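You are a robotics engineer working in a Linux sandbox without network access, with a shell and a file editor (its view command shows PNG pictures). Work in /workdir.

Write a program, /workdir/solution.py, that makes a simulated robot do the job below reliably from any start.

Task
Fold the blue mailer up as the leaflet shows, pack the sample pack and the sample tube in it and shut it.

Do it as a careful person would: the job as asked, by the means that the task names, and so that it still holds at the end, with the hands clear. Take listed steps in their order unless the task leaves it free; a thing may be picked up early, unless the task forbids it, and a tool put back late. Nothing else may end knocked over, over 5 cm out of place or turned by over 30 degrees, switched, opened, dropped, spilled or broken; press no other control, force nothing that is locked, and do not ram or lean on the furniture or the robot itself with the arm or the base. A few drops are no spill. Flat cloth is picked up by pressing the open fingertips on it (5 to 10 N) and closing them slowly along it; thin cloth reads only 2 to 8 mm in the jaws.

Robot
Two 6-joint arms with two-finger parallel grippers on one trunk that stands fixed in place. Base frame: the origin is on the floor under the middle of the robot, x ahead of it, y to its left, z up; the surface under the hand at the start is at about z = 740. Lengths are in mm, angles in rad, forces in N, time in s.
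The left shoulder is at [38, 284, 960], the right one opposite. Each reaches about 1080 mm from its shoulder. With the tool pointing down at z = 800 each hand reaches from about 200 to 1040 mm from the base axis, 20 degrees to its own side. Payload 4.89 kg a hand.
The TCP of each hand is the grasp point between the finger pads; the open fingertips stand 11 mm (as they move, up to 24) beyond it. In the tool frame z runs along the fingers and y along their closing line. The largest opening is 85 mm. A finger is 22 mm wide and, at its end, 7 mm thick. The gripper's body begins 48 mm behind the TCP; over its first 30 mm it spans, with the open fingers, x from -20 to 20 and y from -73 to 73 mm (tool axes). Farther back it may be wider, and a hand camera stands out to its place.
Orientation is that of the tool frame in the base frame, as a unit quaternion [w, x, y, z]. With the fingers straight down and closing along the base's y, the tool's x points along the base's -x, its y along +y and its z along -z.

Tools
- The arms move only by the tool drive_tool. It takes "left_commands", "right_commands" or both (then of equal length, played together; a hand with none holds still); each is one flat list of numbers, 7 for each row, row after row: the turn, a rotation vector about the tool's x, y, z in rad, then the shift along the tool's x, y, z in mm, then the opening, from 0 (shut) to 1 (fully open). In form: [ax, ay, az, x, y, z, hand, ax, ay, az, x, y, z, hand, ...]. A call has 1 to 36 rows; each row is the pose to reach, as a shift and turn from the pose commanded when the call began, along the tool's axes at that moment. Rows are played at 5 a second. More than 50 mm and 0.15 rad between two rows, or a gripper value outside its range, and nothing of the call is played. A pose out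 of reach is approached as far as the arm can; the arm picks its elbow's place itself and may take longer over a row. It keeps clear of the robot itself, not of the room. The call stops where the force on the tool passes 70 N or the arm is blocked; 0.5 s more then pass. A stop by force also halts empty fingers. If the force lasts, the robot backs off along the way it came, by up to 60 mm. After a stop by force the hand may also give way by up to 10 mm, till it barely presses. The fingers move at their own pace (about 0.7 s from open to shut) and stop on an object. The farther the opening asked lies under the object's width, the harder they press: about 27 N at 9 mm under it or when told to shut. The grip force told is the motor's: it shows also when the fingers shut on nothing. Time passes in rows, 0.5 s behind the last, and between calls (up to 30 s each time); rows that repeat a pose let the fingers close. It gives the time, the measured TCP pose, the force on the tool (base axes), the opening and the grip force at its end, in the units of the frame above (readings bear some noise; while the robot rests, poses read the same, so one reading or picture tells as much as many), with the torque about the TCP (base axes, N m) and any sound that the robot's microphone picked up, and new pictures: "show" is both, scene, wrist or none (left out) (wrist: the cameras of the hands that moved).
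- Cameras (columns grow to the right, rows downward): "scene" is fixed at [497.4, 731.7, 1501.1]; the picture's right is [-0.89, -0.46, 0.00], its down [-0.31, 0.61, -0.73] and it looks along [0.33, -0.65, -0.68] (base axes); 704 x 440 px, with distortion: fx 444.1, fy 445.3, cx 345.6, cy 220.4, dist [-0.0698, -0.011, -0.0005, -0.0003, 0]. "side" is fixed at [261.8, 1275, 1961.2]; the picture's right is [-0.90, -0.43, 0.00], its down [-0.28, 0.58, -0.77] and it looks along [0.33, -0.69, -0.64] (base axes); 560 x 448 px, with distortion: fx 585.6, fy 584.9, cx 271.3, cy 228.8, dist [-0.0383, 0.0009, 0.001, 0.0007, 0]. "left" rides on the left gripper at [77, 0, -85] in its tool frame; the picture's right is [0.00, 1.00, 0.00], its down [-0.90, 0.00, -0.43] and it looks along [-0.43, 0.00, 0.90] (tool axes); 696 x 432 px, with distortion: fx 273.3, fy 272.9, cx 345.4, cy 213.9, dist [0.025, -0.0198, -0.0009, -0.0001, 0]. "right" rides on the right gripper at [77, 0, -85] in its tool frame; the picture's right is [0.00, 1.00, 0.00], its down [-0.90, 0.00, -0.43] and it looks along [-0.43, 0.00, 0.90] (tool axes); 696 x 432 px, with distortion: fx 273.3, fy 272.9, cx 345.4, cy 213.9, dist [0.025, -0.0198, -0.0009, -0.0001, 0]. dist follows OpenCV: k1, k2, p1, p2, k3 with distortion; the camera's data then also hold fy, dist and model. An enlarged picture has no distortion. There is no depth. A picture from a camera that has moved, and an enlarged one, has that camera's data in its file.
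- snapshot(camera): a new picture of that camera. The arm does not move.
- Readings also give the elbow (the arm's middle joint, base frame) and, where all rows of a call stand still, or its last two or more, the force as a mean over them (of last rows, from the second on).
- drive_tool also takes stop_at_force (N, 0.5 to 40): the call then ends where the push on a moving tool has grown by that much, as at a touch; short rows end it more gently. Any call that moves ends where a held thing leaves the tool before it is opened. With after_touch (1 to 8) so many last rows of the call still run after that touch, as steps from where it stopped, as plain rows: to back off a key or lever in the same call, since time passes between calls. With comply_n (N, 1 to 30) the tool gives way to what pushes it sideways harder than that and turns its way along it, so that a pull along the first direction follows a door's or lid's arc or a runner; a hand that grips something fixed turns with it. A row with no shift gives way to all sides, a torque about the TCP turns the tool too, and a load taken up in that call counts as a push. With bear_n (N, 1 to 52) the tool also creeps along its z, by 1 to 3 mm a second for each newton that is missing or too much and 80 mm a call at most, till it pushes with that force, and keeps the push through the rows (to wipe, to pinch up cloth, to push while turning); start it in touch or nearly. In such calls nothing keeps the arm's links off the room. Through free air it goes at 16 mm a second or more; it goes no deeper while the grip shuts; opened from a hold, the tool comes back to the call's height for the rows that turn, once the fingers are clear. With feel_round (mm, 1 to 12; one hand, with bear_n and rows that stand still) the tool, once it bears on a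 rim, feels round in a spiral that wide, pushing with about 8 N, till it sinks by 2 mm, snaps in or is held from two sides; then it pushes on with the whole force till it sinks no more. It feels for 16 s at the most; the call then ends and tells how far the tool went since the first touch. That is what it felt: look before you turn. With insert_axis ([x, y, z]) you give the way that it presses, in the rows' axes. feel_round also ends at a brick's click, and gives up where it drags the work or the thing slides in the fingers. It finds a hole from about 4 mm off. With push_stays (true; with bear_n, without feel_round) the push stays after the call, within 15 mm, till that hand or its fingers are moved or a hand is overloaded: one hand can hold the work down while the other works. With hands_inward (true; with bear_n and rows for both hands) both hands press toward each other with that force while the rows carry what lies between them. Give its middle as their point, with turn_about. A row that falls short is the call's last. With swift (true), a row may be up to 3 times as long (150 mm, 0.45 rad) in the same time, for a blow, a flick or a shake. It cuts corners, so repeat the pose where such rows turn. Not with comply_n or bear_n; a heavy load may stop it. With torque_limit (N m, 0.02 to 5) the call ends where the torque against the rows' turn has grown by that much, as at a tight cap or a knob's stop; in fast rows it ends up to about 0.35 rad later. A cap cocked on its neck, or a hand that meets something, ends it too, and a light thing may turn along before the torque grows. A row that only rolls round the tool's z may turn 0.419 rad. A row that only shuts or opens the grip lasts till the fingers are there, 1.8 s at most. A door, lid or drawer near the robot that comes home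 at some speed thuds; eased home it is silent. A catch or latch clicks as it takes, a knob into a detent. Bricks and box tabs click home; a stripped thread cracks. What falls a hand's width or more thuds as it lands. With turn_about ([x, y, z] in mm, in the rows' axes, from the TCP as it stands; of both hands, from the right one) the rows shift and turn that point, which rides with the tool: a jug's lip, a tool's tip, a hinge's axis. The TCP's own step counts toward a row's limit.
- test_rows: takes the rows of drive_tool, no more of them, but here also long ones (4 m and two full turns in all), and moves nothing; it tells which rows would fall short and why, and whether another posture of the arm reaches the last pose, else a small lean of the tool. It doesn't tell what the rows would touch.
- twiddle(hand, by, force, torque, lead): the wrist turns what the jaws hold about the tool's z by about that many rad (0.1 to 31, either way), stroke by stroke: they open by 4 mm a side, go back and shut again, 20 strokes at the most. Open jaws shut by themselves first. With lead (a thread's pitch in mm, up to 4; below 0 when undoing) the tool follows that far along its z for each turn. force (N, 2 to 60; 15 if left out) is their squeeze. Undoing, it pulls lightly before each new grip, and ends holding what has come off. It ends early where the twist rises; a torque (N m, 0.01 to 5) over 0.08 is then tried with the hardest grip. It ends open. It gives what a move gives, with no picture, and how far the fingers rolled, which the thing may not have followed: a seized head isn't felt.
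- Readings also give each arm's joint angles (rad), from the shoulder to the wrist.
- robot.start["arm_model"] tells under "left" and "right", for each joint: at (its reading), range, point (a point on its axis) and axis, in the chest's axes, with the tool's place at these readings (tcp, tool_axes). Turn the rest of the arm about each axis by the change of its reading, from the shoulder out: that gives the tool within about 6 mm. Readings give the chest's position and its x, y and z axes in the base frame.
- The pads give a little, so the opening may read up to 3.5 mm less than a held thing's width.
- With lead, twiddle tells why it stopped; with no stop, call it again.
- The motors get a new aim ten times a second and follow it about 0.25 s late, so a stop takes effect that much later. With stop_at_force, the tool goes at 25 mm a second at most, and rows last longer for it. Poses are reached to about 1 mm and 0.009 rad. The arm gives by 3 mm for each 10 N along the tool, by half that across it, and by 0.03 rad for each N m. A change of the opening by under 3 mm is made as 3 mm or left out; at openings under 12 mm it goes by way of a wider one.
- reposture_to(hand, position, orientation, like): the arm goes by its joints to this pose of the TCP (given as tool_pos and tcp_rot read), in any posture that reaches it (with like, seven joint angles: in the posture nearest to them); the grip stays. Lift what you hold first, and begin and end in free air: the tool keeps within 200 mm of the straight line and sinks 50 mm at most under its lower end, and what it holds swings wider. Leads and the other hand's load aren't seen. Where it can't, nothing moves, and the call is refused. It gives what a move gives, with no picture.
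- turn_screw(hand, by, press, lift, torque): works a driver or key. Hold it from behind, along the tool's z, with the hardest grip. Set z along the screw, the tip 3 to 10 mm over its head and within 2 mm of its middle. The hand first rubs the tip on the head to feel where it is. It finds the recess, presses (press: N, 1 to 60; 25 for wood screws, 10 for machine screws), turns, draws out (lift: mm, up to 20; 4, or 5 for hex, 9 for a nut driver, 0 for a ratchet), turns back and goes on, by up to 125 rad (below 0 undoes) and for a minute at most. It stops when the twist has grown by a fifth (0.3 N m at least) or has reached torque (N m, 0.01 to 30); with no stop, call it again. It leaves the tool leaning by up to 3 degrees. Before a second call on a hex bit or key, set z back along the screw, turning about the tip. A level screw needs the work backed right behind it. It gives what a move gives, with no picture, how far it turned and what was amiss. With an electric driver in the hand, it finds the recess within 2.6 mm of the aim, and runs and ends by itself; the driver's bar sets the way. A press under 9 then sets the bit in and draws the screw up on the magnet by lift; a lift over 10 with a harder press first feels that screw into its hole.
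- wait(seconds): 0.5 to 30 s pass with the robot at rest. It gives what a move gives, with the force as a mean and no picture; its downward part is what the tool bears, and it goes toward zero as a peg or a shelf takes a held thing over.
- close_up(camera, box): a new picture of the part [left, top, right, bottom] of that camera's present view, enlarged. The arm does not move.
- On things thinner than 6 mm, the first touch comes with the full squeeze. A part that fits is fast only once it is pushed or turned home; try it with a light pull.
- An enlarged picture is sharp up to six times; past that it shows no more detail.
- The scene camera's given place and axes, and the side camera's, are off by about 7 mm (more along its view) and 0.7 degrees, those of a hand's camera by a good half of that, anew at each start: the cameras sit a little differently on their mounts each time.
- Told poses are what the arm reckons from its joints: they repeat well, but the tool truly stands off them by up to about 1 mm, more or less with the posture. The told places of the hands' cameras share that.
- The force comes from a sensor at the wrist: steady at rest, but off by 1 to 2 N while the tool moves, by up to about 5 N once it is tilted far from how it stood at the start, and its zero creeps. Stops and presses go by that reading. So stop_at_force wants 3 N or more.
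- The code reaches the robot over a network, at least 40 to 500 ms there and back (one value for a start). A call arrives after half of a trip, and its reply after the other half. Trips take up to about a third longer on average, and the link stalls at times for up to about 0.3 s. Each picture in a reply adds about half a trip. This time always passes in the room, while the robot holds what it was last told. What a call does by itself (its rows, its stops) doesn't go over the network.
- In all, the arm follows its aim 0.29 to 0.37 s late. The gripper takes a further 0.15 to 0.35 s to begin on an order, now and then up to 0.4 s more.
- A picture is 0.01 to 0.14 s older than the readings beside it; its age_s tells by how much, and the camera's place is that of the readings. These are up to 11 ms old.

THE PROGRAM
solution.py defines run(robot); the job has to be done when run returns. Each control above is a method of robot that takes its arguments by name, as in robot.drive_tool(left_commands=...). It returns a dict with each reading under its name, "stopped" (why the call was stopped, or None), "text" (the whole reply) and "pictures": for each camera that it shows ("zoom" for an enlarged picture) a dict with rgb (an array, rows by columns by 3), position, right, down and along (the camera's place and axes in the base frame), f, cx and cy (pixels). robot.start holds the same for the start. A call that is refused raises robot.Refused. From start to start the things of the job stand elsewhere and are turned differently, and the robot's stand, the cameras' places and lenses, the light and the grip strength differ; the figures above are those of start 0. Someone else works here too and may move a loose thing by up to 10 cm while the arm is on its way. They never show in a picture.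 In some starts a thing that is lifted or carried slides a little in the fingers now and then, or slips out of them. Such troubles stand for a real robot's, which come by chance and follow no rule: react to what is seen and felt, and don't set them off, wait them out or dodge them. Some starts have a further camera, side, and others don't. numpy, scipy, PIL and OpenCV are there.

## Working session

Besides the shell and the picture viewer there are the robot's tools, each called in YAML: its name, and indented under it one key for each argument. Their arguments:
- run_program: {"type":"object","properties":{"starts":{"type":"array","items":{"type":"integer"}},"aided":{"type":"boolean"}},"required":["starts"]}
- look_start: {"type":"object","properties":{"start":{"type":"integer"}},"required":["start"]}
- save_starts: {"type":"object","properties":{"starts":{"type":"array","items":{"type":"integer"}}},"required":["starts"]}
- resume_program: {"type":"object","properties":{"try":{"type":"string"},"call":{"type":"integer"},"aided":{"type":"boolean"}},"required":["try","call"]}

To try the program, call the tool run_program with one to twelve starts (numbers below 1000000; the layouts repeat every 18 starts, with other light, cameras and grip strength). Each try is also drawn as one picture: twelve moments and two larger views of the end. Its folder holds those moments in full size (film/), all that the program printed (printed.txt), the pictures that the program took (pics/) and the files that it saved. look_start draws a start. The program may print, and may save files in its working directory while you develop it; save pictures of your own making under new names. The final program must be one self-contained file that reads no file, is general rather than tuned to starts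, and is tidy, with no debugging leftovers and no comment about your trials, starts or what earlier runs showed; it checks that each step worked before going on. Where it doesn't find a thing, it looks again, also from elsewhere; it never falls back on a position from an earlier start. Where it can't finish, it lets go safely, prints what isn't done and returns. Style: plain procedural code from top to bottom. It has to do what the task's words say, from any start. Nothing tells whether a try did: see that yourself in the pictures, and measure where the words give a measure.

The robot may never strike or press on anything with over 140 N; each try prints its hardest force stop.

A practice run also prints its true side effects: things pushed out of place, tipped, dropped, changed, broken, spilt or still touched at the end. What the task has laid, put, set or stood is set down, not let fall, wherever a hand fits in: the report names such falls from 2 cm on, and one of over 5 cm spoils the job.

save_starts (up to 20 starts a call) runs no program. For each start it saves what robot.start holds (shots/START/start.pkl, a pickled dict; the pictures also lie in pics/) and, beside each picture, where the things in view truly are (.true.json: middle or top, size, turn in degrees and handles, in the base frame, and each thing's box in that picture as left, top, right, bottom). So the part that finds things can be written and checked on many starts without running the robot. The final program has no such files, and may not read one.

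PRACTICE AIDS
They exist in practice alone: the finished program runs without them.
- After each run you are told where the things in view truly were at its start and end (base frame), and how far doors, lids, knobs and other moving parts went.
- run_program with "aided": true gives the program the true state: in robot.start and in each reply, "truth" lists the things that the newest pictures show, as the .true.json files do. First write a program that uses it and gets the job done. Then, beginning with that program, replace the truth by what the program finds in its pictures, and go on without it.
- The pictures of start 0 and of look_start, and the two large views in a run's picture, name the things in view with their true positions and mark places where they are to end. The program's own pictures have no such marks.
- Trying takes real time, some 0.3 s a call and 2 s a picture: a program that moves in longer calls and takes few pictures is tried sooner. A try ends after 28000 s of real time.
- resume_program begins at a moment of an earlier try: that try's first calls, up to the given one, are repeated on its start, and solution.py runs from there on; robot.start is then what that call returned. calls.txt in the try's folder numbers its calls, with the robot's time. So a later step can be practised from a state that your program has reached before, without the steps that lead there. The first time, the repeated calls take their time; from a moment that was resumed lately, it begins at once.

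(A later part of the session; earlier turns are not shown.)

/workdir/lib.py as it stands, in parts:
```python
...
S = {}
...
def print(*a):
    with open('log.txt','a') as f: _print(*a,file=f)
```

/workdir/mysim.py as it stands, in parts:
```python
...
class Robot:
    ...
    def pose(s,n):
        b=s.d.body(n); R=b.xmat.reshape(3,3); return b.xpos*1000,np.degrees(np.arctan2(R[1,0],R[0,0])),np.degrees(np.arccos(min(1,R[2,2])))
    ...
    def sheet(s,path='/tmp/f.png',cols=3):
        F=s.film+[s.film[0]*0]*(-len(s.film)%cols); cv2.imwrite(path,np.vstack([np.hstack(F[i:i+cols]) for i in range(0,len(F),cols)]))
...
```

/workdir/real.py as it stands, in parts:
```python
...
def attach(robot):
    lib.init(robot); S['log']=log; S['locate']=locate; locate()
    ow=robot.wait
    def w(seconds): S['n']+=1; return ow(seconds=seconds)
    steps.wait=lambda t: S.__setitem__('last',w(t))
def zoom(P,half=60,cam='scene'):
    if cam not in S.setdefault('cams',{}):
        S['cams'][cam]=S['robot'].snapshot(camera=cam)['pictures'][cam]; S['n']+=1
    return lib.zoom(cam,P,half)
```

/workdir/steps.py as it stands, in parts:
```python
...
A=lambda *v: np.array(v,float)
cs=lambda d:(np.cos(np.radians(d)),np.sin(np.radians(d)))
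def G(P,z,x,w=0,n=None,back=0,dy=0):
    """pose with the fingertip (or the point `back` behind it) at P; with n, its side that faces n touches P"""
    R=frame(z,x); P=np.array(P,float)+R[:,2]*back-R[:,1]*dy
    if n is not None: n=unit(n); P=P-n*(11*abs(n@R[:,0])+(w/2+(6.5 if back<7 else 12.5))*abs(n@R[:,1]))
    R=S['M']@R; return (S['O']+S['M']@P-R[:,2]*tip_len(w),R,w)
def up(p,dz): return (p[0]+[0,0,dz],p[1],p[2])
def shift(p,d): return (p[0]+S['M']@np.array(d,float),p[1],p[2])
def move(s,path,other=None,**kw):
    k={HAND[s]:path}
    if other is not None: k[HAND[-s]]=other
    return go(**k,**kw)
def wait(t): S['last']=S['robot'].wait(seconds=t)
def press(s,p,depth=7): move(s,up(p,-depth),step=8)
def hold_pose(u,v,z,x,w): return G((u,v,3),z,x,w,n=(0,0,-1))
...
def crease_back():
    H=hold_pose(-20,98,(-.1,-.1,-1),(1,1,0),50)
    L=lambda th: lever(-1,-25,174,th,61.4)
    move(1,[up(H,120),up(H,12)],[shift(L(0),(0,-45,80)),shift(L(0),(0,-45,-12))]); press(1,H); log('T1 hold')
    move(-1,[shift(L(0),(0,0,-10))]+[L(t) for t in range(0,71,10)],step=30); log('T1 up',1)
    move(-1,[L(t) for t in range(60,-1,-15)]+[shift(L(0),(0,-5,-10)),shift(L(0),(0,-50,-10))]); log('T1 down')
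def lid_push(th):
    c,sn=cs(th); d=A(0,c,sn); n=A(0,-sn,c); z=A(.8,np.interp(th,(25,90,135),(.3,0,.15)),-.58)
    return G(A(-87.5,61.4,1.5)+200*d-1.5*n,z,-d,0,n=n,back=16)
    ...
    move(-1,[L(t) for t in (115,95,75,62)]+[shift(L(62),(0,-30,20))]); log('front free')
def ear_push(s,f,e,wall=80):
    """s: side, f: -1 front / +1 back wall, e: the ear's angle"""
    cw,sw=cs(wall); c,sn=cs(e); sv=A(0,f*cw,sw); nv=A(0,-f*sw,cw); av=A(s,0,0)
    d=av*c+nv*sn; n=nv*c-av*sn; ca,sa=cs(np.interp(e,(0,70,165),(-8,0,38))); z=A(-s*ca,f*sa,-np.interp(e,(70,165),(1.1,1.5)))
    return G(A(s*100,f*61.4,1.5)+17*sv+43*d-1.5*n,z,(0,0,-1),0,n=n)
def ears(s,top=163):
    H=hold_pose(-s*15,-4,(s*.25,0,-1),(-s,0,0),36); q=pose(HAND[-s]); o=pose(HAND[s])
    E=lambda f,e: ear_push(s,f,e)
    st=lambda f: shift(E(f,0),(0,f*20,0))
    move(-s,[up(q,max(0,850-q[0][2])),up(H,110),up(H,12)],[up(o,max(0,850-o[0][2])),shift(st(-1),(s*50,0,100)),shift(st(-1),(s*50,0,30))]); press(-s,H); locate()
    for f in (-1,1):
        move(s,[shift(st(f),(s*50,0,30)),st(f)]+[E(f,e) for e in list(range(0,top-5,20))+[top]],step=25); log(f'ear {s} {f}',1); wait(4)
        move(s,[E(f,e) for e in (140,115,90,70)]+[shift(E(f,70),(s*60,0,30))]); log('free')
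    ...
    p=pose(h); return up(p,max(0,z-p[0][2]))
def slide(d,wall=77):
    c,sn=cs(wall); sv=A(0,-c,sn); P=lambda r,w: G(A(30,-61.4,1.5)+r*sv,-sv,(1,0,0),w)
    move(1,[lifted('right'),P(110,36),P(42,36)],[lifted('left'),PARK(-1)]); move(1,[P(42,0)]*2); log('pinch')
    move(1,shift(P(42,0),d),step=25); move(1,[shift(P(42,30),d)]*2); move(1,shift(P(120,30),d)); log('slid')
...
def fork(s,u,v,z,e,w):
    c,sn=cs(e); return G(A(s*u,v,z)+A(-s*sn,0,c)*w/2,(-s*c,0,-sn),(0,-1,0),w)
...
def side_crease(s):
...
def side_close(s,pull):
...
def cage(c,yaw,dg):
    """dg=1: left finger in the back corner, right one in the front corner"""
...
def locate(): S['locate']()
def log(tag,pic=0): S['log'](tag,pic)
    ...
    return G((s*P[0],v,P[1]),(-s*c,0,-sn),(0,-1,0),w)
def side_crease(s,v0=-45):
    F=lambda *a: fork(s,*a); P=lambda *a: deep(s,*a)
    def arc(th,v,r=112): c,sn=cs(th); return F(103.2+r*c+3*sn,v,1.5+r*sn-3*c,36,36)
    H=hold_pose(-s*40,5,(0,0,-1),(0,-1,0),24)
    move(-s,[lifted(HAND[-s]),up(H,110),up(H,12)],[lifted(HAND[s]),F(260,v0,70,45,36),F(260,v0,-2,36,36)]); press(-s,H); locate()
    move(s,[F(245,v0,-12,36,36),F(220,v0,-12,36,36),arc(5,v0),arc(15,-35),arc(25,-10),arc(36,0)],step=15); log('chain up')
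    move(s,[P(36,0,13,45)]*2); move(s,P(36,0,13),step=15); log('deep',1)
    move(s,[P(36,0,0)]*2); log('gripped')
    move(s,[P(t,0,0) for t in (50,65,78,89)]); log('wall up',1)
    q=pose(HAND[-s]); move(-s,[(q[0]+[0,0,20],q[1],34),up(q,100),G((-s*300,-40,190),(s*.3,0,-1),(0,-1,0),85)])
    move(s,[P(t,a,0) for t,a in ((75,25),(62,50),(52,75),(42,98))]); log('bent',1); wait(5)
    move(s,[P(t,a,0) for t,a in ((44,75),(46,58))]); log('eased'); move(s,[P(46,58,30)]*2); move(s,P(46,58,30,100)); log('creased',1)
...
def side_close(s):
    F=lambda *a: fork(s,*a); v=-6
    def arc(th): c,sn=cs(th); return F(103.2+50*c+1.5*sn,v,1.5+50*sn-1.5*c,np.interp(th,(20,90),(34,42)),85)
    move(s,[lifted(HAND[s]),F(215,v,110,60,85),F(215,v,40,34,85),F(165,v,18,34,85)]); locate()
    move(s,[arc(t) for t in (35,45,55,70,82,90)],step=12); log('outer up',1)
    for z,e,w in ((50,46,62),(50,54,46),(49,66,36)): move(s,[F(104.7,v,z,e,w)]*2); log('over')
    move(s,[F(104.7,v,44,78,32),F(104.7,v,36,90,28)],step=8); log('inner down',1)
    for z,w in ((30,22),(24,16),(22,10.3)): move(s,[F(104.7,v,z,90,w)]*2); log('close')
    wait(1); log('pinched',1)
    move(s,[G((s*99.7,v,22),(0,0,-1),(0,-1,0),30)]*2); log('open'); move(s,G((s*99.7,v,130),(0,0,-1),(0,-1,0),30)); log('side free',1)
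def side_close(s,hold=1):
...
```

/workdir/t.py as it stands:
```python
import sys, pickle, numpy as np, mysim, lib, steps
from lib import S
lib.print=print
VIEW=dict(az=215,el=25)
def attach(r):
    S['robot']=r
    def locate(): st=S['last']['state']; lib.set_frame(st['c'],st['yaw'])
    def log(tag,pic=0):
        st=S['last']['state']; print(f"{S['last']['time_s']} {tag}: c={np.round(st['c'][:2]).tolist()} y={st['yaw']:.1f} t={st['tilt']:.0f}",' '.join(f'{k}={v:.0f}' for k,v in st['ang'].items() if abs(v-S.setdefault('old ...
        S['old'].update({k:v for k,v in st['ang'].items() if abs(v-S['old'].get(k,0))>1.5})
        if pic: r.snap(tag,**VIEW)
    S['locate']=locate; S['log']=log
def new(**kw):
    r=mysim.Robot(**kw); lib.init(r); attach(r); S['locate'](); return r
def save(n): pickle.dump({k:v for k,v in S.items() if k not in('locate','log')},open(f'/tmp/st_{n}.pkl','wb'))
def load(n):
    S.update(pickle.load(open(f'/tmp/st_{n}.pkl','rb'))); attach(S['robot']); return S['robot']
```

resume_program:
  try: "016_start16"
  call: 79
  aided: true

```text
start 16: the program ran to its end; ended at 220 s after 14 calls; force stops 0; side effects: sm box left side is still touched; sm box left inner is still touched; picture: runs/020_start16/film.png
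truly, at the start (base frame, mm): blue mailer middle [704.0, 94.0, 741.0], turned -87.0 degrees; sample pack middle [906.0, 374.0, 749.0], turned 177.0 degrees; blue mailer inside top [708.0, 94.0, 743.0], turned -87.0 degrees; sample tube middle [719.0, -324.0, 748.0], turned -150.0 degrees; blue mailer left inner wall middle [691.0, 298.0, 741.0], turned to 0.0 degrees (shut 90.0, open 0.0); blue mailer left wall top middle [694.0, 263.0, 741.0], turned to 0.0 degrees (shut 90.0, open 0.0); blue mailer left outer wall middle [696.0, 229.0, 741.0], turned to 0.0 degrees (shut 90.0, open 0.0); blue mailer right inner wall middle [716.0, -110.0, 741.0], turned to 0.0 degrees (shut 90.0, open 0.0); blue mailer right front ear middle [620.0, -39.0, 741.0], turned to -0.0 degrees (shut 90.0, open 0.0); blue mailer left front ear middle [605.0, 215.0, 741.0], turned to -0.0 degrees (shut 90.0, open 0.0); blue mailer right wall top middle [714.0, -76.0, 741.0], turned to 0.0 degrees (shut 90.0, open 0.0); blue mailer left back ear middle [788.0, 227.0, 741.0], turned to 0.0 degrees (shut 90.0, open 0.0); blue mailer right outer wall middle [712.0, -41.0, 741.0], turned to 0.0 degrees (shut 90.0, open 0.0); blue mailer left lid wing middle [882.0, 220.0, 741.0], turned to 0.0 degrees (shut 90.0, open 0.0); blue mailer right back ear middle [803.0, -28.0, 741.0], turned to 0.0 degrees (shut 90.0, open 0.0); blue mailer front wall middle [611.0, 88.0, 741.0], turned to 0.0 degrees (shut 90.0, open 0.0)
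truly, at the end (base frame, mm): blue mailer middle [612.0, 8.0, 741.0], turned -89.0 degrees; sample pack middle [906.0, 374.0, 749.0], turned 177.0 degrees; blue mailer inside top [616.0, 8.0, 743.0], turned -89.0 degrees; blue mailer left inner wall middle [611.0, 95.0, 781.0], turned to 109.8 degrees (shut 90.0, open 0.0); blue mailer left outer wall middle [611.0, 112.0, 773.0], turned to 89.1 degrees (shut 90.0, open 0.0); blue mailer left wall top middle [611.0, 110.0, 807.0], turned to 46.6 degrees (shut 90.0, open 0.0); blue mailer left front ear middle [572.0, 108.0, 775.0], turned to 89.4 degrees (shut 90.0, open 0.0); blue mailer left back ear middle [649.0, 109.0, 775.0], turned to 89.4 degrees (shut 90.0, open 0.0); blue mailer front wall middle [546.0, 8.0, 772.0], turned to 82.0 degrees (shut 90.0, open 0.0); blue mailer back wall middle [678.0, 9.0, 773.0], turned to 82.0 degrees (shut 90.0, open 0.0); blue mailer left lid wing middle [689.0, 125.0, 864.0], turned to 0.0 degrees (shut 90.0, open 0.0); blue mailer lid middle [690.0, 9.0, 863.0], turned to 0.2 degrees (shut 90.0, open 0.0); blue mailer tuck flap middle [702.0, 9.0, 950.0], turned to 0.0 degrees (shut 90.0, open 0.0); blue mailer right front ear middle [573.0, -100.0, 775.0], turned to 73.8 degrees (shut 90.0, open 0.0); blue mailer right back ear middle [651.0, -92.0, 775.0], turned to 87.6 degrees (shut 90.0, open 0.0); blue mailer right outer wall middle [613.0, -127.0, 742.0], turned to 0.0 degrees (shut 90.0, open 0.0)
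truly, parts that move: blue mailer left inner wall turns from 90 (shut) to 0 (open) degrees: 0 at the start, 0 to 121.8 on the way, 109.8 at the end; blue mailer left wall top turns from 90 (shut) to 0 (open) degrees: 0 at the start, 0 to 59.2 on the way, 46.6 at the end; blue mailer left outer wall turns from 90 (shut) to 0 (open) degrees: 0 at the start, 0 to 90.4 on the way, 89.1 at the end; blue mailer right inner wall turns from 90 (shut) to 0 (open) degrees: 0 at the start, 0 to 0 on the way, 0 at the end; blue mailer right front ear turns from 90 (shut) to 0 (open) degrees: -0 at the start, -0 to 73.8 on the way, 73.8 at the end; blue mailer left front ear turns from 90 (shut) to 0 (open) degrees: -0 at the start, -0 to 90 on the way, 89.4 at the end; blue mailer right wall top turns from 90 (shut) to 0 (open) degrees: 0 at the start, 0 to 0 on the way, -0 at the end; blue mailer left back ear turns from 90 (shut) to 0 (open) degrees: 0 at the start, 0 to 90 on the way, 89.4 at the end
```

```bash
cd /workdir; r=$(ls -d runs/* | tail -1); echo $r; cat $r/log.txt | cut -c1-220
```

```text
runs/020_start16
[1] 201.5 start: ([613.0, 0.0], -89.0, 0) liw=121 low=90 lfe=90 lwt=58 rfe=72 rbe=88 fw=91 bw=83 | lF=[-3, 0, 0] w=9 rF=[1, 1, 6] w=60 e=0
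[3] 206.1 above: ([613.0, -1.0], -89.0, 0) rfe=74 | lF=[0, 1, 0] w=9 rF=[0, 0, -1] w=0 e=40
      > right hand out of reach, approached as far as the arm can: row 18 (row 18: the arm would meet the other arm; short by 27.0 mm and 0.0 rad)
[4] 207.8 press: ([613.0, -1.0], -89.0, 0)  | lF=[0, 0, 0] w=9 rF=[1, 0, 0] w=0 e=40
[5] 209.2 w 12.5: ([613.0, 0.0], -89.0, 0) liw=120 lwt=56 fw=83 | lF=[-1, 1, -1] w=13 rF=[1, -1, 0] w=0 e=40
[6] 210.6 w 15.5: ([613.0, -1.0], -89.0, 0) lwt=52 | lF=[-2, 1, 0] w=16 rF=[3, -1, -1] w=0 e=40
[7] 212.6 w 10.8: ([613.0, 0.0], -89.0, 0) liw=122 lwt=55 | lF=[-1, 1, 0] w=11 rF=[1, -1, -1] w=0 e=40
[7] 215.2 waited: ([613.0, -1.0], -89.0, 0) liw=120 lwt=59 | lF=[-1, 1, 0] w=10 rF=[1, -1, 0] w=0 e=40
[8] 216.4 press more: ([613.0, -1.0], -89.0, 0)  | lF=[-1, 1, 0] w=10 rF=[1, -1, -1] w=0 e=40
[11] 217.8 off: ([613.0, -1.0], -89.0, 0) lbe=90 | lF=[0, 1, 1] w=10 rF=[1, 0, -2] w=0 e=30
      > right hand out of reach, approached as far as the arm can: row 1 (row 1: the arm would meet the other arm; short by 14.0 mm and 0.0 rad)
[13] 219.4 open: ([612.0, 8.0], -89.0, 0) liw=110 lwt=47 | lF=[-1, 0, 0] w=30 rF=[1, 0, -1] w=0 e=30
```

```bash
cd /workdir; python - <<'E'
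import pickle
d=pickle.load(open('shots/16/start.pkl','rb'))
print([j['range'] for j in d['arm_model']['left']['joints']] if 'joints' in d['arm_model']['left'] else d['arm_model']['left'])
E
cat >> steps.py <<'E'
def back_press(u,r,th,f=1):
    c,sn=cs(th); d=A(0,c,sn); n=A(0,-sn,c); z=A(.8,.1,-.58)*(1-f)+A(.45,-.18,-.88)*f
    return G(A(u,61.4,1.5)+r*d-1.5*n,z,-d*(1-f)+f*A(-.8,1,-.4),0,n=n)
def back_wall(top=153):
    H=hold_pose(10,-30,(0,.79,-.61),(0,-1,0),70); p=lid_push(16)
    q=pose('right'); far=shift(p,(-75,-20,10))
    move(1,[up(q,60),shift(up(H,90),(40,0,0)),shift(up(H,70),(30,0,0)),up(H,12)],[up(pose('left'),60),G((-200,-100,170),(.5,.5,-.7),(0,-1,0)),up(far,60),far]); press(1,H); locate(); log('back hold')
    way=[back_press(-70,195,122,.3),back_press(-60,150,126,.8),back_press(-45,100,130),back_press(-35,55,134)]
    move(-1,[p]+[lid_push(t) for t in range(28,120,12)],step=35); log('back up',1)
    move(-1,way,step=25); log('slid',1)
    move(-1,[back_press(-35,55,t) for t in (140,146,top)],step=4); log('back over',1); wait(8)
    move(-1,[back_press(-35,55,144)]+way[::-1]+[lid_push(t) for t in (112,100,88,76)]+[shift(lid_push(76),(-70,0,0))],step=30); log('back free')
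def front_wall(top=156):
    H=hold_pose(32,18,(0,0,-1),(0,-1,0),70)
    def L(th):
        c,sn=cs(th); n=A(0,sn,c); z=A(.4,.87,-np.interp(th,(20,120,150),(.42,.9,1.1)))
        return G(A(-42,-61.4-51*c,1.5+51*sn)-1.5*n,z,(0,0,-1),0,n=n,back=np.interp(th,(15,35),(6,0)))
    q=pose('right')
    move(1,[up(q,30),up(H,60),up(H,40),up(H,12)],[up(pose('left'),0),G((-220,-80,170),(.5,.5,-.7),(0,-1,0)),shift(L(0),(-20,-60,80)),shift(L(0),(0,-45,-12))]); press(1,H); locate(); log('front hold')
    move(-1,[shift(L(0),(0,0,-10))]+[L(t) for t in list(range(0,136,15))+[142,149,top]],step=20); log('front over',1); wait(8)
    move(-1,[L(t) for t in (145,130,115,100,88,74)]+[shift(L(74),(0,-30,20))]); log('front free')
E
cat > a1.py <<'E'
from t import *
from steps import *
r=new(); VIEW.update(az=110,el=15,half=260)
try:
    cage((661,0),-90,1); locate()
    crease_back(); back_wall(); front_wall(); save('walls')
finally: r.sheet(cols=2)
E
python a1.py 2>&1 | cut -c1-250
```

```text
{'at': [-0.14434, 0.30753, 0.0, 1.59139, 1.89892, 1.5708, -0.14469], 'range': [[-2.96706, 2.96706], [-1.65806, 1.95477], [0.0, 0.0], [0.03491, 2.86234], [-1.15192, 4.76475], [-2.96706, 2.96706], [-3.05433, 3.05433]], 'point': [[60.0, 420.0, 0.0], [79.9, 283.4, 0.0], [79.9, 283.4, 0.0], [188.3, 431.6, 405.1], [555.6, 485.0, 278.7], [573.8, 359.3, 278.7], [672.8, 373.7, 178.8]], 'axis': [[0.0, 0.0, -1.0], [-0.1439, 0.9896, 0.0], [0.0, 0.0, 0.0], [-0.1439, 0.9896, 0.0], [0.1439, -0.9896, 0.0], [0.9896, 0.1439, 0.0001], [0.0, 0.0, 1.0]], 'slides': [False, False, False, False, False, False, False], 'tcp': [672.8, 373.7, 36.7], 'tool_axes': [[-1.0, 0.0003, 0.0], [0.0003, 1.0, 0.0], [0.0, 0.0, -1.0]]}
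6.0 caged: c=[704.0, 94.0] y=-87.0 t=0  | 
9.4 moved: c=[666.0, 0.0] y=-88.7 t=0  | Lapad-lbe:3 Lbpad-low:4 Rapad-rfe:1.3
14.0 T1 hold: c=[666.0, 0.0] y=-88.7 t=0  | Rapad-bw:11 Rbpad-bw:6 Rbpad-lid:6
17.7 T1 up: c=[706.0, 1.0] y=-88.7 t=69 fw=2 bw=69 | Laback-fw:2 Lapad-fw:2 Rapad-bw:11 Rbpad-bw:5 Rbpad-lid:6
20.6 T1 down: c=[673.0, 0.0] y=-88.7 t=28 fw=-0 bw=28 | Lapad-fw:1.2 Rapad-bw:10 Rbpad-bw:5 Rbpad-lid:5
28.4 back hold: c=[665.0, 0.0] y=-88.8 t=0  | Rapad-base:12 Rbpad-base:12
32.9 back up: c=[666.0, 0.0] y=-88.9 t=0 bw=109 lid=4 | Lbback-tf:17 Lbfoll-tf:1.4 Rapad-base:20 Rbpad-base:10
35.6 slid: c=[665.0, 0.0] y=-88.9 t=0 bw=133 lid=0 | Lbback-lid:2 Lbback-tf:2 Lbpad-lid:4 Rapad-base:11 Rbpad-base:11
37.3 back over: c=[665.0, 0.0] y=-88.7 t=0 bw=141 lid=-3 lbe=-5 rbe=-5 | Lbpad-lid:37 Rapad-base:10 Rbox-lid:2 Rbpad-base:11 base-1o-lbe:238 base1o-rbe:238 lbe-low:17 rbe-row:17
50.2 back free: c=[665.0, 0.0] y=-88.6 t=0 bw=82 lid=-0 lbe=-0 rbe=-0 | Lbback-lid:2 Lbback-tf:1.3 Lbpad-lid:35 Rapad-base:10 Rbox-lid:2 Rbpad-base:11 base-1o-lbe:230 base1o-rbe:230 lbe-low:14 rbe-row:14
55.8 front hold: c=[665.0, 0.0] y=-88.6 t=0  | Rapad-base:12 Rbpad-base:12
59.5 front over: c=[667.0, 0.0] y=-89.4 t=0 fw=141 bw=78 lfe=-4 rfe=-4 | Laback-fw:6 Lafoll-fw:9 Lapad-fw:31 Rapad-base:16 Rbpad-base:18 base-1o-lfe:114 base1o-rfe:114 lfe-low:17 rfe-row:17 WARN{'arm-arm76': 16.53}
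69.4 front free: c=[667.0, 0.0] y=-89.5 t=0 fw=83 lfe=0 rfe=0 | Lapad-fw:27 Rapad-base:12 Rbpad-base:9 base-1o-lfe:106 base1o-rfe:106 lfe-low:14 rfe-row:14 WARN{'arm-arm76': 16.53}
```

View /tmp/f.png

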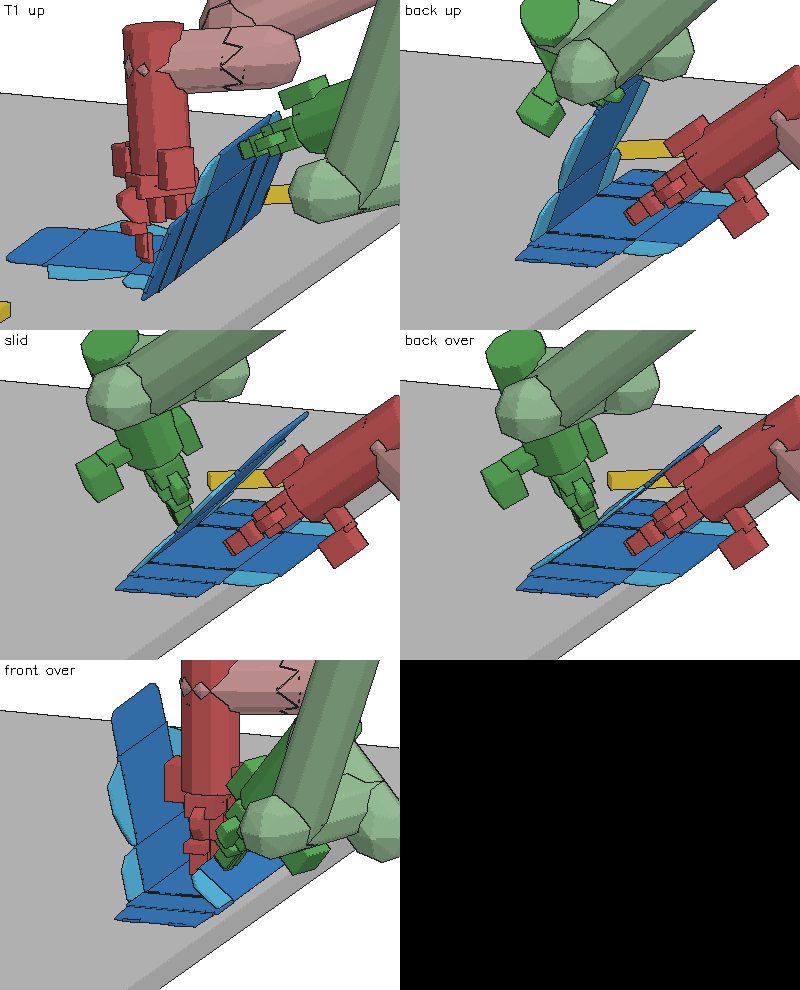

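```bash
cd /workdir; python - <<'E'
s=open('steps.py').read()
s=s.replace("back_press(-35,55,","back_press(-35,50,")
s=s.replace("def ear_push(s,f,e,wall=80)","def ear_push(s,f,e,wall=82)").replace("st=lambda f: shift(E(f,0),(0,f*20,0))","st=lambda f: shift(E(f,0),(0,f*26,0))")
s=s.replace("def slide(d,wall=77)","def slide(d,wall=86)")
s=s.replace("""    for z,w in ((30,22),(24,16),(22,10.3)): move(s,[F(104.7,v,z,90,w)]*2); log('close')
    wait(1); log('pinched',1)
    move(s,[G((s*99.7,v,22),(0,0,-1),(0,-1,0),30)]*2); log('open'); move(s,G((s*99.7,v,130),(0,0,-1),(0,-1,0),30)); log('side free',1)""",
"""    move(s,[F(104.7,v,24,90,29),F(104.7,v,13,90,30)],step=8); log('low',1)
def side_lock(s):
    F=lambda *a: fork(s,*a); v=-4
    for z,w in ((13,24),(13,18),(13,14),(13,10.3)): move(s,[F(104.7,v,z,90,w)]*2); log('close')
    wait(1); log('pinched',1)""")
open('steps.py','w').write(s)
E
cat > solution.py <<'E'
import sys
sys.path.insert(0,'/workdir')
import real
from steps import *
def run(robot):
    real.attach(robot); log('start',1); locate()
    cage((657,0),-90,1); log('c',1); locate()
    crease_back(); back_wall(); front_wall(); log('walls',1); ears(-1); ears(1); log('ears',1)
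    locate(); slide((0,611-S['O'][0],0)); log('P2',1); locate(); side_crease(-1); locate(); side_crease(1); locate(); slide((0,660-S['O'][0],0)); log('P3',1); locate()
    side_close(-1); side_lock(-1); real.zoom((-100,0,40),70)
E
cat > a0.py <<'E'
from t import *
from steps import *
r=load('walls'); VIEW.update(az=180,el=10,half=200,at=np.array([0,0,70]))
ears(-1); ears(1); locate(); slide((0,611-S['O'][0],0)); locate(); side_crease(-1); locate(); side_crease(1); locate(); slide((0,660-S['O'][0],0)); save('creased'); locate(); side_close(-1); save('low'); side_lock(-1)
E
python a0.py 2>&1 | cut -c1-250 | tail -14
```

```text
181.3 creased: c=[611.0, -0.0] y=-89.5 t=0 rwt=53 | Rbpad-riw:0.7
185.7 pinch: c=[610.0, -0.0] y=-89.5 t=0 fw=86 rfe=85 rwt=52 | Rapad-fw:9 Rbpad-fw:9
188.4 slid: c=[660.0, 0.0] y=-89.5 t=0 fw=82 row=43 | Rapad-fw:9 Rbpad-fw:9
195.9 outer up: c=[660.0, -0.0] y=-89.5 t=0 fw=80 lfe=90 lbe=92 low=89 | Lapad-low:3 Lbpad-liw:1.1 Rapad-base:12 Rbpad-base:12 lbe-low:0.2 lbe-lwt:1.3 lfe-low:0.2
196.8 over: c=[660.0, -0.0] y=-89.5 t=0  | Lapad-low:3 Rapad-base:10 Rbpad-base:10
197.9 over: c=[660.0, -0.0] y=-89.5 t=0 lfe=96 lbe=96 lwt=65 | Lapad-low:5 Lbpad-liw:1.3 Rapad-base:11 Rbpad-base:10 lbe-lwt:2 lfe-low:2 lfe-lwt:1.5
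199.0 over: c=[660.0, -0.0] y=-89.5 t=0 bw=80 lfe=99 lbe=102 low=91 lwt=72 liw=14 | Lapad-low:2 Lbpad-liw:7 Rapad-base:13 Rbpad-base:11 lbe-liw:21 lbe-lwt:1.0 lfe-low:1.2 lfe-lwt:5
200.3 inner down: c=[660.0, -0.0] y=-89.6 t=0 fw=83 bw=83 lfe=91 lbe=91 low=89 lwt=76 liw=70 | Lapad-low:4 Lbpad-liw:11 Rapad-base:14 Rbpad-base:26 lbe-liw:34 lbe-low:3 lbe-lwt:21 lfe-liw:8 lfe-low:5 lfe-lwt:2 WARN{'arm-arm77': 20.56}
201.6 low: c=[660.0, -0.0] y=-89.6 t=0 fw=84 bw=85 lwt=91 liw=67 | Lapad-low:4 Lbpad-liw:3 Rapad-base:14 Rbpad-base:12 lbe-liw:5 lbe-low:0.3 lbe-lwt:15 lfe-low:0.8 lfe-lwt:3 WARN{'arm-arm77': 7.68}
202.5 close: c=[660.0, -0.0] y=-89.6 t=0 lwt=88 liw=75 | Lapad-low:5 Lbpad-liw:7 Rapad-base:10 Rbpad-base:10 base-ltab0:2 base-ltab1:2 lbe-liw:0.3 lbe-lwt:0.4 lfe-lwt:0.6 WARN{'arm-arm77': 10.63}
203.4 close: c=[660.0, -0.0] y=-89.6 t=0 lwt=78 liw=90 | Lapad-low:13 Lbpad-liw:16 Rapad-base:10 Rbpad-base:10 base-ltab0:8 base-ltab1:8 lbe-liw:1.1 lbe-low:0.8 lbe-lwt:0.4 lfe-liw:1.0 lfe-low:0.8 lfe-lwt:0.4 WARN{'arm-arm77': 13.54}
204.3 close: c=[660.0, -0.0] y=-89.6 t=0 lwt=71 liw=100 | Lapad-low:15 Lbpad-liw:19 Rapad-base:10 Rbpad-base:10 base-ltab0:11 base-ltab1:11 lbe-liw:1.2 lbe-low:0.8 lfe-liw:1.0 lfe-low:0.7 WARN{'arm-arm77': 15.45}
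205.2 close: c=[660.0, -0.0] y=-89.6 t=0 lwt=66 liw=109 | Lapad-low:16 Lbpad-liw:20 Rapad-base:10 Rbpad-base:10 base-ltab0:13 base-ltab1:13 lbe-liw:3 lbe-low:1.5 lfe-liw:3 lfe-low:1.4 WARN{'arm-arm77': 17.21}
206.2 pinched: c=[660.0, -0.0] y=-89.6 t=0  | Lapad-low:8 Lbpad-liw:13 Rapad-base:10 Rbpad-base:10 base-ltab0:9 base-ltab1:9 lbe-liw:2 lbe-low:1.0 lfe-liw:2 lfe-low:0.9 WARN{'arm-arm77': 17.21}
```

run_program:
  starts: [16]
  aided: true

```text
start 16: the program crashed; ended at 156 s after 59 calls; force stops 1, the hardest at 70 N; side effects: sm box is still touched; picture: runs/021_start16/film.png
truly, at the start (base frame, mm): blue mailer middle [704.0, 94.0, 741.0], turned -87.0 degrees; sample pack middle [906.0, 374.0, 749.0], turned 177.0 degrees; blue mailer inside top [708.0, 94.0, 743.0], turned -87.0 degrees; sample tube middle [719.0, -324.0, 748.0], turned -150.0 degrees; blue mailer left inner wall middle [691.0, 298.0, 741.0], turned to 0.0 degrees (shut 90.0, open 0.0); blue mailer left wall top middle [694.0, 263.0, 741.0], turned to 0.0 degrees (shut 90.0, open 0.0); blue mailer left outer wall middle [696.0, 229.0, 741.0], turned to 0.0 degrees (shut 90.0, open 0.0); blue mailer right inner wall middle [716.0, -110.0, 741.0], turned to 0.0 degrees (shut 90.0, open 0.0); blue mailer right front ear middle [620.0, -39.0, 741.0], turned to -0.0 degrees (shut 90.0, open 0.0); blue mailer left front ear middle [605.0, 215.0, 741.0], turned to -0.0 degrees (shut 90.0, open 0.0); blue mailer right wall top middle [714.0, -76.0, 741.0], turned to 0.0 degrees (shut 90.0, open 0.0); blue mailer left back ear middle [788.0, 227.0, 741.0], turned to 0.0 degrees (shut 90.0, open 0.0); blue mailer right outer wall middle [712.0, -41.0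, 741.0], turned to 0.0 degrees (shut 90.0, open 0.0); blue mailer left lid wing middle [882.0, 220.0, 741.0], turned to 0.0 degrees (shut 90.0, open 0.0); blue mailer right back ear middle [803.0, -28.0, 741.0], turned to 0.0 degrees (shut 90.0, open 0.0); blue mailer front wall middle [611.0, 88.0, 741.0], turned to 0.0 degrees (shut 90.0, open 0.0)
truly, at the end (base frame, mm): blue mailer middle [612.0, 4.0, 741.0], turned -90.0 degrees; sample pack middle [906.0, 374.0, 749.0], turned 177.0 degrees; blue mailer inside top [616.0, 4.0, 743.0], turned -90.0 degrees; sample tube middle [719.0, -324.0, 748.0], turned -150.0 degrees; blue mailer left inner wall middle [613.0, 208.0, 742.0], turned to 0.0 degrees (shut 90.0, open 0.0); blue mailer right back ear middle [655.0, -96.0, 778.0], turned to 91.1 degrees (shut 90.0, open 0.0); blue mailer back wall middle [682.0, 4.0, 772.0], turned to 74.7 degrees (shut 90.0, open 0.0); blue mailer front wall middle [548.0, 4.0, 773.0], turned to 85.3 degrees (shut 90.0, open 0.0); blue mailer right front ear middle [574.0, -103.0, 774.0], turned to 74.8 degrees (shut 90.0, open 0.0); blue mailer left wall top middle [613.0, 174.0, 742.0], turned to 0.0 degrees (shut 90.0, open 0.0); blue mailer right outer wall middle [612.0, -131.0, 742.0], turned to 0.0 degrees (shut 90.0, open 0.0); blue mailer left outer wall middle [613.0, 139.0, 742.0], turned to 0.0 degrees (shut 90.0, open 0.0); blue mailer right wall top middle [612.0, -166.0, 742.0], turned to -0.0 degrees (shut 90.0, open 0.0); blue mailer lid middle [706.0, 3.0, 860.0], turned to 0.1 degrees (shut 90.0, open 0.0); blue mailer left back ear middle [656.0, 103.0, 778.0], turned to 91.6 degrees (shut 90.0, open 0.0); blue mailer left front ear middle [575.0, 111.0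, 774.0], turned to 74.5 degrees (shut 90.0, open 0.0)
truly, parts that move: blue mailer left inner wall turns from 90 (shut) to 0 (open) degrees: 0 at the start, 0 to 0 on the way, 0 at the end; blue mailer left wall top turns from 90 (shut) to 0 (open) degrees: 0 at the start, 0 to 0 on the way, 0 at the end; blue mailer left outer wall turns from 90 (shut) to 0 (open) degrees: 0 at the start, 0 to 0 on the way, 0 at the end; blue mailer right inner wall turns from 90 (shut) to 0 (open) degrees: 0 at the start, 0 to 0 on the way, 0 at the end; blue mailer right front ear turns from 90 (shut) to 0 (open) degrees: -0 at the start, -20.4 to 160.5 on the way, 74.8 at the end; blue mailer left front ear turns from 90 (shut) to 0 (open) degrees: -0 at the start, -20.4 to 159.5 on the way, 74.5 at the end; blue mailer right wall top turns from 90 (shut) to 0 (open) degrees: 0 at the start, 0 to 0 on the way, -0 at the end; blue mailer left back ear turns from 90 (shut) to 0 (open) degrees: 0 at the start, -22 to 157.7 on the way, 91.6 at the end
Traceback (most recent call last):
  File "solution.py", line 9, in run
    locate(); slide((0,611-S['O'][0],0)); log('P2',1); locate(); side_crease(-1); locate(); side_crease(1); locate(); slide((0,660-S['O'][0],0)); log('P3',1); locate()
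                                                                 ~~~~~~~~~~~^^^^
  File "/workdir/steps.py", line 127, in side_crease
    move(s,[F(245,v0,-12,36,36),F(220,v0,-12,36,36),arc(5,v0),arc(15,-35),arc(25,-10),arc(36,0)],step=15); log('chain up')
    ~~~~^^^^^^^^^^^^^^^^^^^^^^^^^^^^^^^^^^^^^^^^^^^^^^^^^^^^^^^^^^^^^^^^^^^^^^^^^^^^^^^^^^^^^^^^^^^^^^^^^
  File "/workdir/steps.py", line 17, in move
    return go(**k,**kw)
  File "/workdir/lib.py", line 51, in go
    if 'stop_at_force' not in kw: raise RuntimeError(r['stopped'])
                                  ^^^^^^^^^^^^^^^^^^^^^^^^^^^^^^^^
RuntimeError: stopped in row 5 (left hand): the force on the tool passed its limit at 70 N (the readings are from after the stop); the commanded pose is now the measured one
```

```bash
cd /workdir; r=$(ls -d runs/* | tail -1); echo $r; cat $r/log.txt | cut -c1-190
```

```text
runs/021_start16
[1] 0.0 start: ([704.0, 94.0], -87.0, 0)  | lF=[0, 0, 0] w=85 rF=[0, 0, 0] w=85 e=0
[3] 6.0 caged: ([704.0, 94.0], -87.0, 0)  | lF=[0, 0, 0] w=0 rF=[0, 0, 0] w=0 e=0
[5] 9.9 moved: ([662.0, 0.0], -88.0, 0)  | lF=[0, 0, -1] w=0 rF=[-1, 0, 0] w=0 e=1
[6] 9.9 c: ([662.0, 0.0], -88.0, 0)  | lF=[0, 0, -1] w=0 rF=[-1, 0, 0] w=0 e=1
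[8] 15.5 T1 hold: ([662.0, 0.0], -88.0, 0)  | lF=[0, 4, -1] w=0 rF=[0, -1, 11] w=51 e=6
[10] 19.5 T1 up: ([701.0, 2.0], -89.0, 67) bw=66 fw=5 lid=2 | lF=[0, 3, -2] w=0 rF=[0, -1, 12] w=52 e=6
[11] 22.9 T1 down: ([670.0, 1.0], -89.0, 26) bw=26 fw=1 | lF=[0, 4, -1] w=0 rF=[-1, 1, 10] w=52 e=6
[13] 31.2 back hold: ([664.0, 2.0], -89.0, 0) lid=0 | lF=[-1, 1, -1] w=0 rF=[1, -2, 14] w=71 e=6
[15] 36.0 back up: ([664.0, 2.0], -89.0, 0) bw=106 lid=9 | lF=[-1, 2, -2] w=0 rF=[1, -2, 14] w=71 e=6
[17] 39.4 slid: ([664.0, 2.0], -89.0, 0) bw=132 lid=2 | lF=[0, 0, 2] w=0 rF=[0, -2, 15] w=71 e=6
[19] 41.6 back over: ([663.0, 2.0], -89.0, 0) bw=143 lid=-4 lbe=-18 rbe=-18 | lF=[-3, 7, 8] w=0 rF=[1, -2, 14] w=71 e=6
[21] 55.7 back free: ([663.0, 2.0], -89.0, 0) bw=84 lid=1 rbe=-9 lbe=-9 | lF=[-1, 1, -1] w=0 rF=[2, -2, 15] w=71 e=6
[23] 61.8 front hold: ([663.0, 2.0], -89.0, 0)  | lF=[0, 4, -2] w=0 rF=[1, -3, 12] w=72 e=6
[25] 65.8 front over: ([666.0, 4.0], -90.0, 0) fw=142 bw=82 lfe=-15 rfe=-15 | lF=[1, -7, 9] w=0 rF=[0, 3, 11] w=72 e=6
[27] 76.9 front free: ([666.0, 4.0], -90.0, 0) fw=85 lfe=-8 rfe=-8 | lF=[0, 3, -1] w=0 rF=[0, 2, 11] w=72 e=6
[28] 76.9 walls: ([666.0, 4.0], -90.0, 0)  | lF=[0, 3, -1] w=0 rF=[0, 2, 11] w=72 e=6
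  STOP stopped in row 3 (right hand): the held thing left the tool; the commanded pose is now the measured one
[33] 87.9 ear -1 -1: ([666.0, 4.0], -90.0, 0) lfe=160 fw=78 | lF=[-1, -1, 0] w=0 rF=[0, -1, 12] w=37 e=6
[35] 95.5 free: ([666.0, 4.0], -90.0, 0) lfe=93 | lF=[0, 0, -1] w=0 rF=[1, 0, 12] w=37 e=6
[37] 100.9 ear -1 1: ([666.0, 4.0], -90.0, 0) lbe=158 bw=76 | lF=[-1, 0, 0] w=0 rF=[0, 0, 12] w=37 e=6
[39] 108.8 free: ([666.0, 4.0], -90.0, 0) lbe=92 lfe=74 | lF=[0, 0, -1] w=0 rF=[1, -1, 12] w=37 e=6
[43] 117.8 ear 1 -1: ([666.0, 4.0], -90.0, 0) rfe=160 | lF=[-1, -2, 12] w=36 rF=[1, 2, 0] w=0 e=6
[45] 125.4 free: ([666.0, 4.0], -90.0, 0) rfe=93 | lF=[-2, -2, 12] w=37 rF=[-1, 1, -1] w=0 e=6
[47] 130.8 ear 1 1: ([666.0, 4.0], -90.0, 0) rbe=158 | lF=[0, -2, 12] w=37 rF=[1, -1, -1] w=0 e=6
[49] 138.4 free: ([666.0, 4.0], -90.0, 0) rbe=91 rfe=75 | lF=[-2, -2, 12] w=37 rF=[-1, 0, -1] w=0 e=6
[50] 138.4 ears: ([666.0, 4.0], -90.0, 0)  | lF=[-2, -2, 12] w=37 rF=[-1, 0, -1] w=0 e=6
[52] 144.8 pinch: ([666.0, 3.0], -90.0, 0) fw=86 | lF=[0, -1, 0] w=0 rF=[0, 1, 1] w=3 e=1
[55] 148.9 slid: ([612.0, 4.0], -90.0, 0)  | lF=[0, 0, 0] w=0 rF=[0, 0, 0] w=30 e=0
[56] 148.9 P2: ([612.0, 4.0], -90.0, 0)  | lF=[0, 0, 0] w=0 rF=[0, 0, 0] w=30 e=0
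  STOP stopped in row 5 (left hand): the force on the tool passed its limit at 70 N (the readings are from after the 
```

```bash
cd /workdir
sed -i 's/def side_crease(s,v0=-45)/def side_crease(s,v0=-48)/; s/H=hold_pose(-s\*40,5,/H=hold_pose(-s*40,8,/; s/arc(15,-35),arc(25,-10),arc(36,0)/arc(15,-42),arc(25,-15),arc(36,0)/' steps.py
cat > solution.py <<'E'
import sys
sys.path.insert(0,'/workdir')
import real
from steps import *
def run(robot):
    real.attach(robot); log('start',1); locate()
    slide((0,599-S['O'][0],0)); log('P2',1); locate(); side_crease(-1); locate(); side_crease(1); locate(); slide((0,660-S['O'][0],0)); log('P3',1); locate()
    side_close(-1); side_lock(-1); real.zoom((-100,0,40),70)
E
```

```text
(no output)
```

resume_program:
  try: "021_start16"
  call: 50
  aided: true

```text
start 16: the program ran to its end; ended at 253 s after 68 calls; force stops 0; side effects: sm box is still touched; sm box left side is still touched; sm box left inner is still touched; picture: runs/022_start16/film.png
truly, at the start (base frame, mm): blue mailer middle [704.0, 94.0, 741.0], turned -87.0 degrees; sample pack middle [906.0, 374.0, 749.0], turned 177.0 degrees; blue mailer inside top [708.0, 94.0, 743.0], turned -87.0 degrees; sample tube middle [719.0, -324.0, 748.0], turned -150.0 degrees; blue mailer left inner wall middle [691.0, 298.0, 741.0], turned to 0.0 degrees (shut 90.0, open 0.0); blue mailer left wall top middle [694.0, 263.0, 741.0], turned to 0.0 degrees (shut 90.0, open 0.0); blue mailer left outer wall middle [696.0, 229.0, 741.0], turned to 0.0 degrees (shut 90.0, open 0.0); blue mailer right inner wall middle [716.0, -110.0, 741.0], turned to 0.0 degrees (shut 90.0, open 0.0); blue mailer right front ear middle [620.0,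 -39.0, 741.0], turned to -0.0 degrees (shut 90.0, open 0.0); blue mailer left front ear middle [605.0, 215.0, 741.0], turned to -0.0 degrees (shut 90.0, open 0.0); blue mailer right wall top middle [714.0, -76.0, 741.0], turned to 0.0 degrees (shut 90.0, open 0.0); blue mailer left back ear middle [788.0, 227.0, 741.0], turned to 0.0 degrees (shut 90.0, open 0.0); blue mailer right outer wall middle [712.0, -41.0, 741.0], turned to 0.0 degrees (shut 90.0, open 0.0); blue mailer left lid wing middle [882.0, 220.0, 741.0], turned to 0.0 degrees (shut 90.0, open 0.0); blue mailer right back ear middle [803.0, -28.0, 741.0], turned to 0.0 degrees (shut 90.0, open 0.0); blue mailer front wall middle [611.0, 88.0, 741.0], turned to 0.0 degrees (shut 90.0, open 0.0)
truly, at the end (base frame, mm): blue mailer middle [660.0, -2.0, 741.0], turned -90.0 degrees; sample pack middle [906.0, 374.0, 749.0], turned 177.0 degrees; blue mailer inside top [664.0, -2.0, 743.0], turned -90.0 degrees; sample tube middle [719.0, -324.0, 748.0], turned -150.0 degrees; blue mailer left outer wall middle [659.0, 101.0, 773.0], turned to 90.0 degrees (shut 90.0, open 0.0); blue mailer left inner wall middle [659.0, 95.0, 776.0], turned to 112.6 degrees (shut 90.0, open 0.0); blue mailer left front ear middle [622.0, 98.0, 775.0], turned to 89.6 degrees (shut 90.0, open 0.0); blue mailer left wall top middle [659.0, 98.0, 806.0], turned to 66.3 degrees (shut 90.0, open 0.0); blue mailer left back ear middle [697.0, 99.0, 775.0], turned to 89.6 degrees (shut 90.0, open 0.0); blue mailer right back ear middle [699.0, -101.0, 775.0], turned to 90.6 degrees (shut 90.0, open 0.0); blue mailer right front ear middle [623.0, -102.0, 775.0], turned to 89.0 degrees (shut 90.0, open 0.0); blue mailer front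 wall middle [595.0, -2.0, 773.0], turned to 83.7 degrees (shut 90.0, open 0.0); blue mailer back wall middle [725.0, -1.0, 773.0], turned to 82.8 degrees (shut 90.0, open 0.0); blue mailer right outer wall middle [661.0, -128.0, 763.0], turned to 43.8 degrees (shut 90.0, open 0.0); blue mailer right wall top middle [661.0, -150.0, 789.0], turned to 52.3 degrees (shut 90.0, open 0.0); blue mailer right inner wall middle [661.0, -146.0, 823.0], turned to 1.2 degrees (shut 90.0, open 0.0)
truly, parts that move: blue mailer left inner wall turns from 90 (shut) to 0 (open) degrees: 0 at the start, 0 to 118.6 on the way, 112.6 at the end; blue mailer left wall top turns from 90 (shut) to 0 (open) degrees: 0 at the start, -0.7 to 96.7 on the way, 66.3 at the end; blue mailer left outer wall turns from 90 (shut) to 0 (open) degrees: 0 at the start, 0 to 91.2 on the way, 90 at the end; blue mailer right inner wall turns from 90 (shut) to 0 (open) degrees: 0 at the start, -0.7 to 8.2 on the way, 1.2 at the end; blue mailer right front ear turns from 90 (shut) to 0 (open) degrees: -0 at the start, -20.4 to 160.5 on the way, 89 at the end; blue mailer left front ear turns from 90 (shut) to 0 (open) degrees: -0 at the start, -20.4 to 159.5 on the way, 89.6 at the end; blue mailer right wall top turns from 90 (shut) to 0 (open) degrees: 0 at the start, 0 to 91.6 on the way, 52.3 at the end; blue mailer left back ear turns from 90 (shut) to 0 (open) degrees: 0 at the start, -22 to 157.7 on the way, 89.6 at the end
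```

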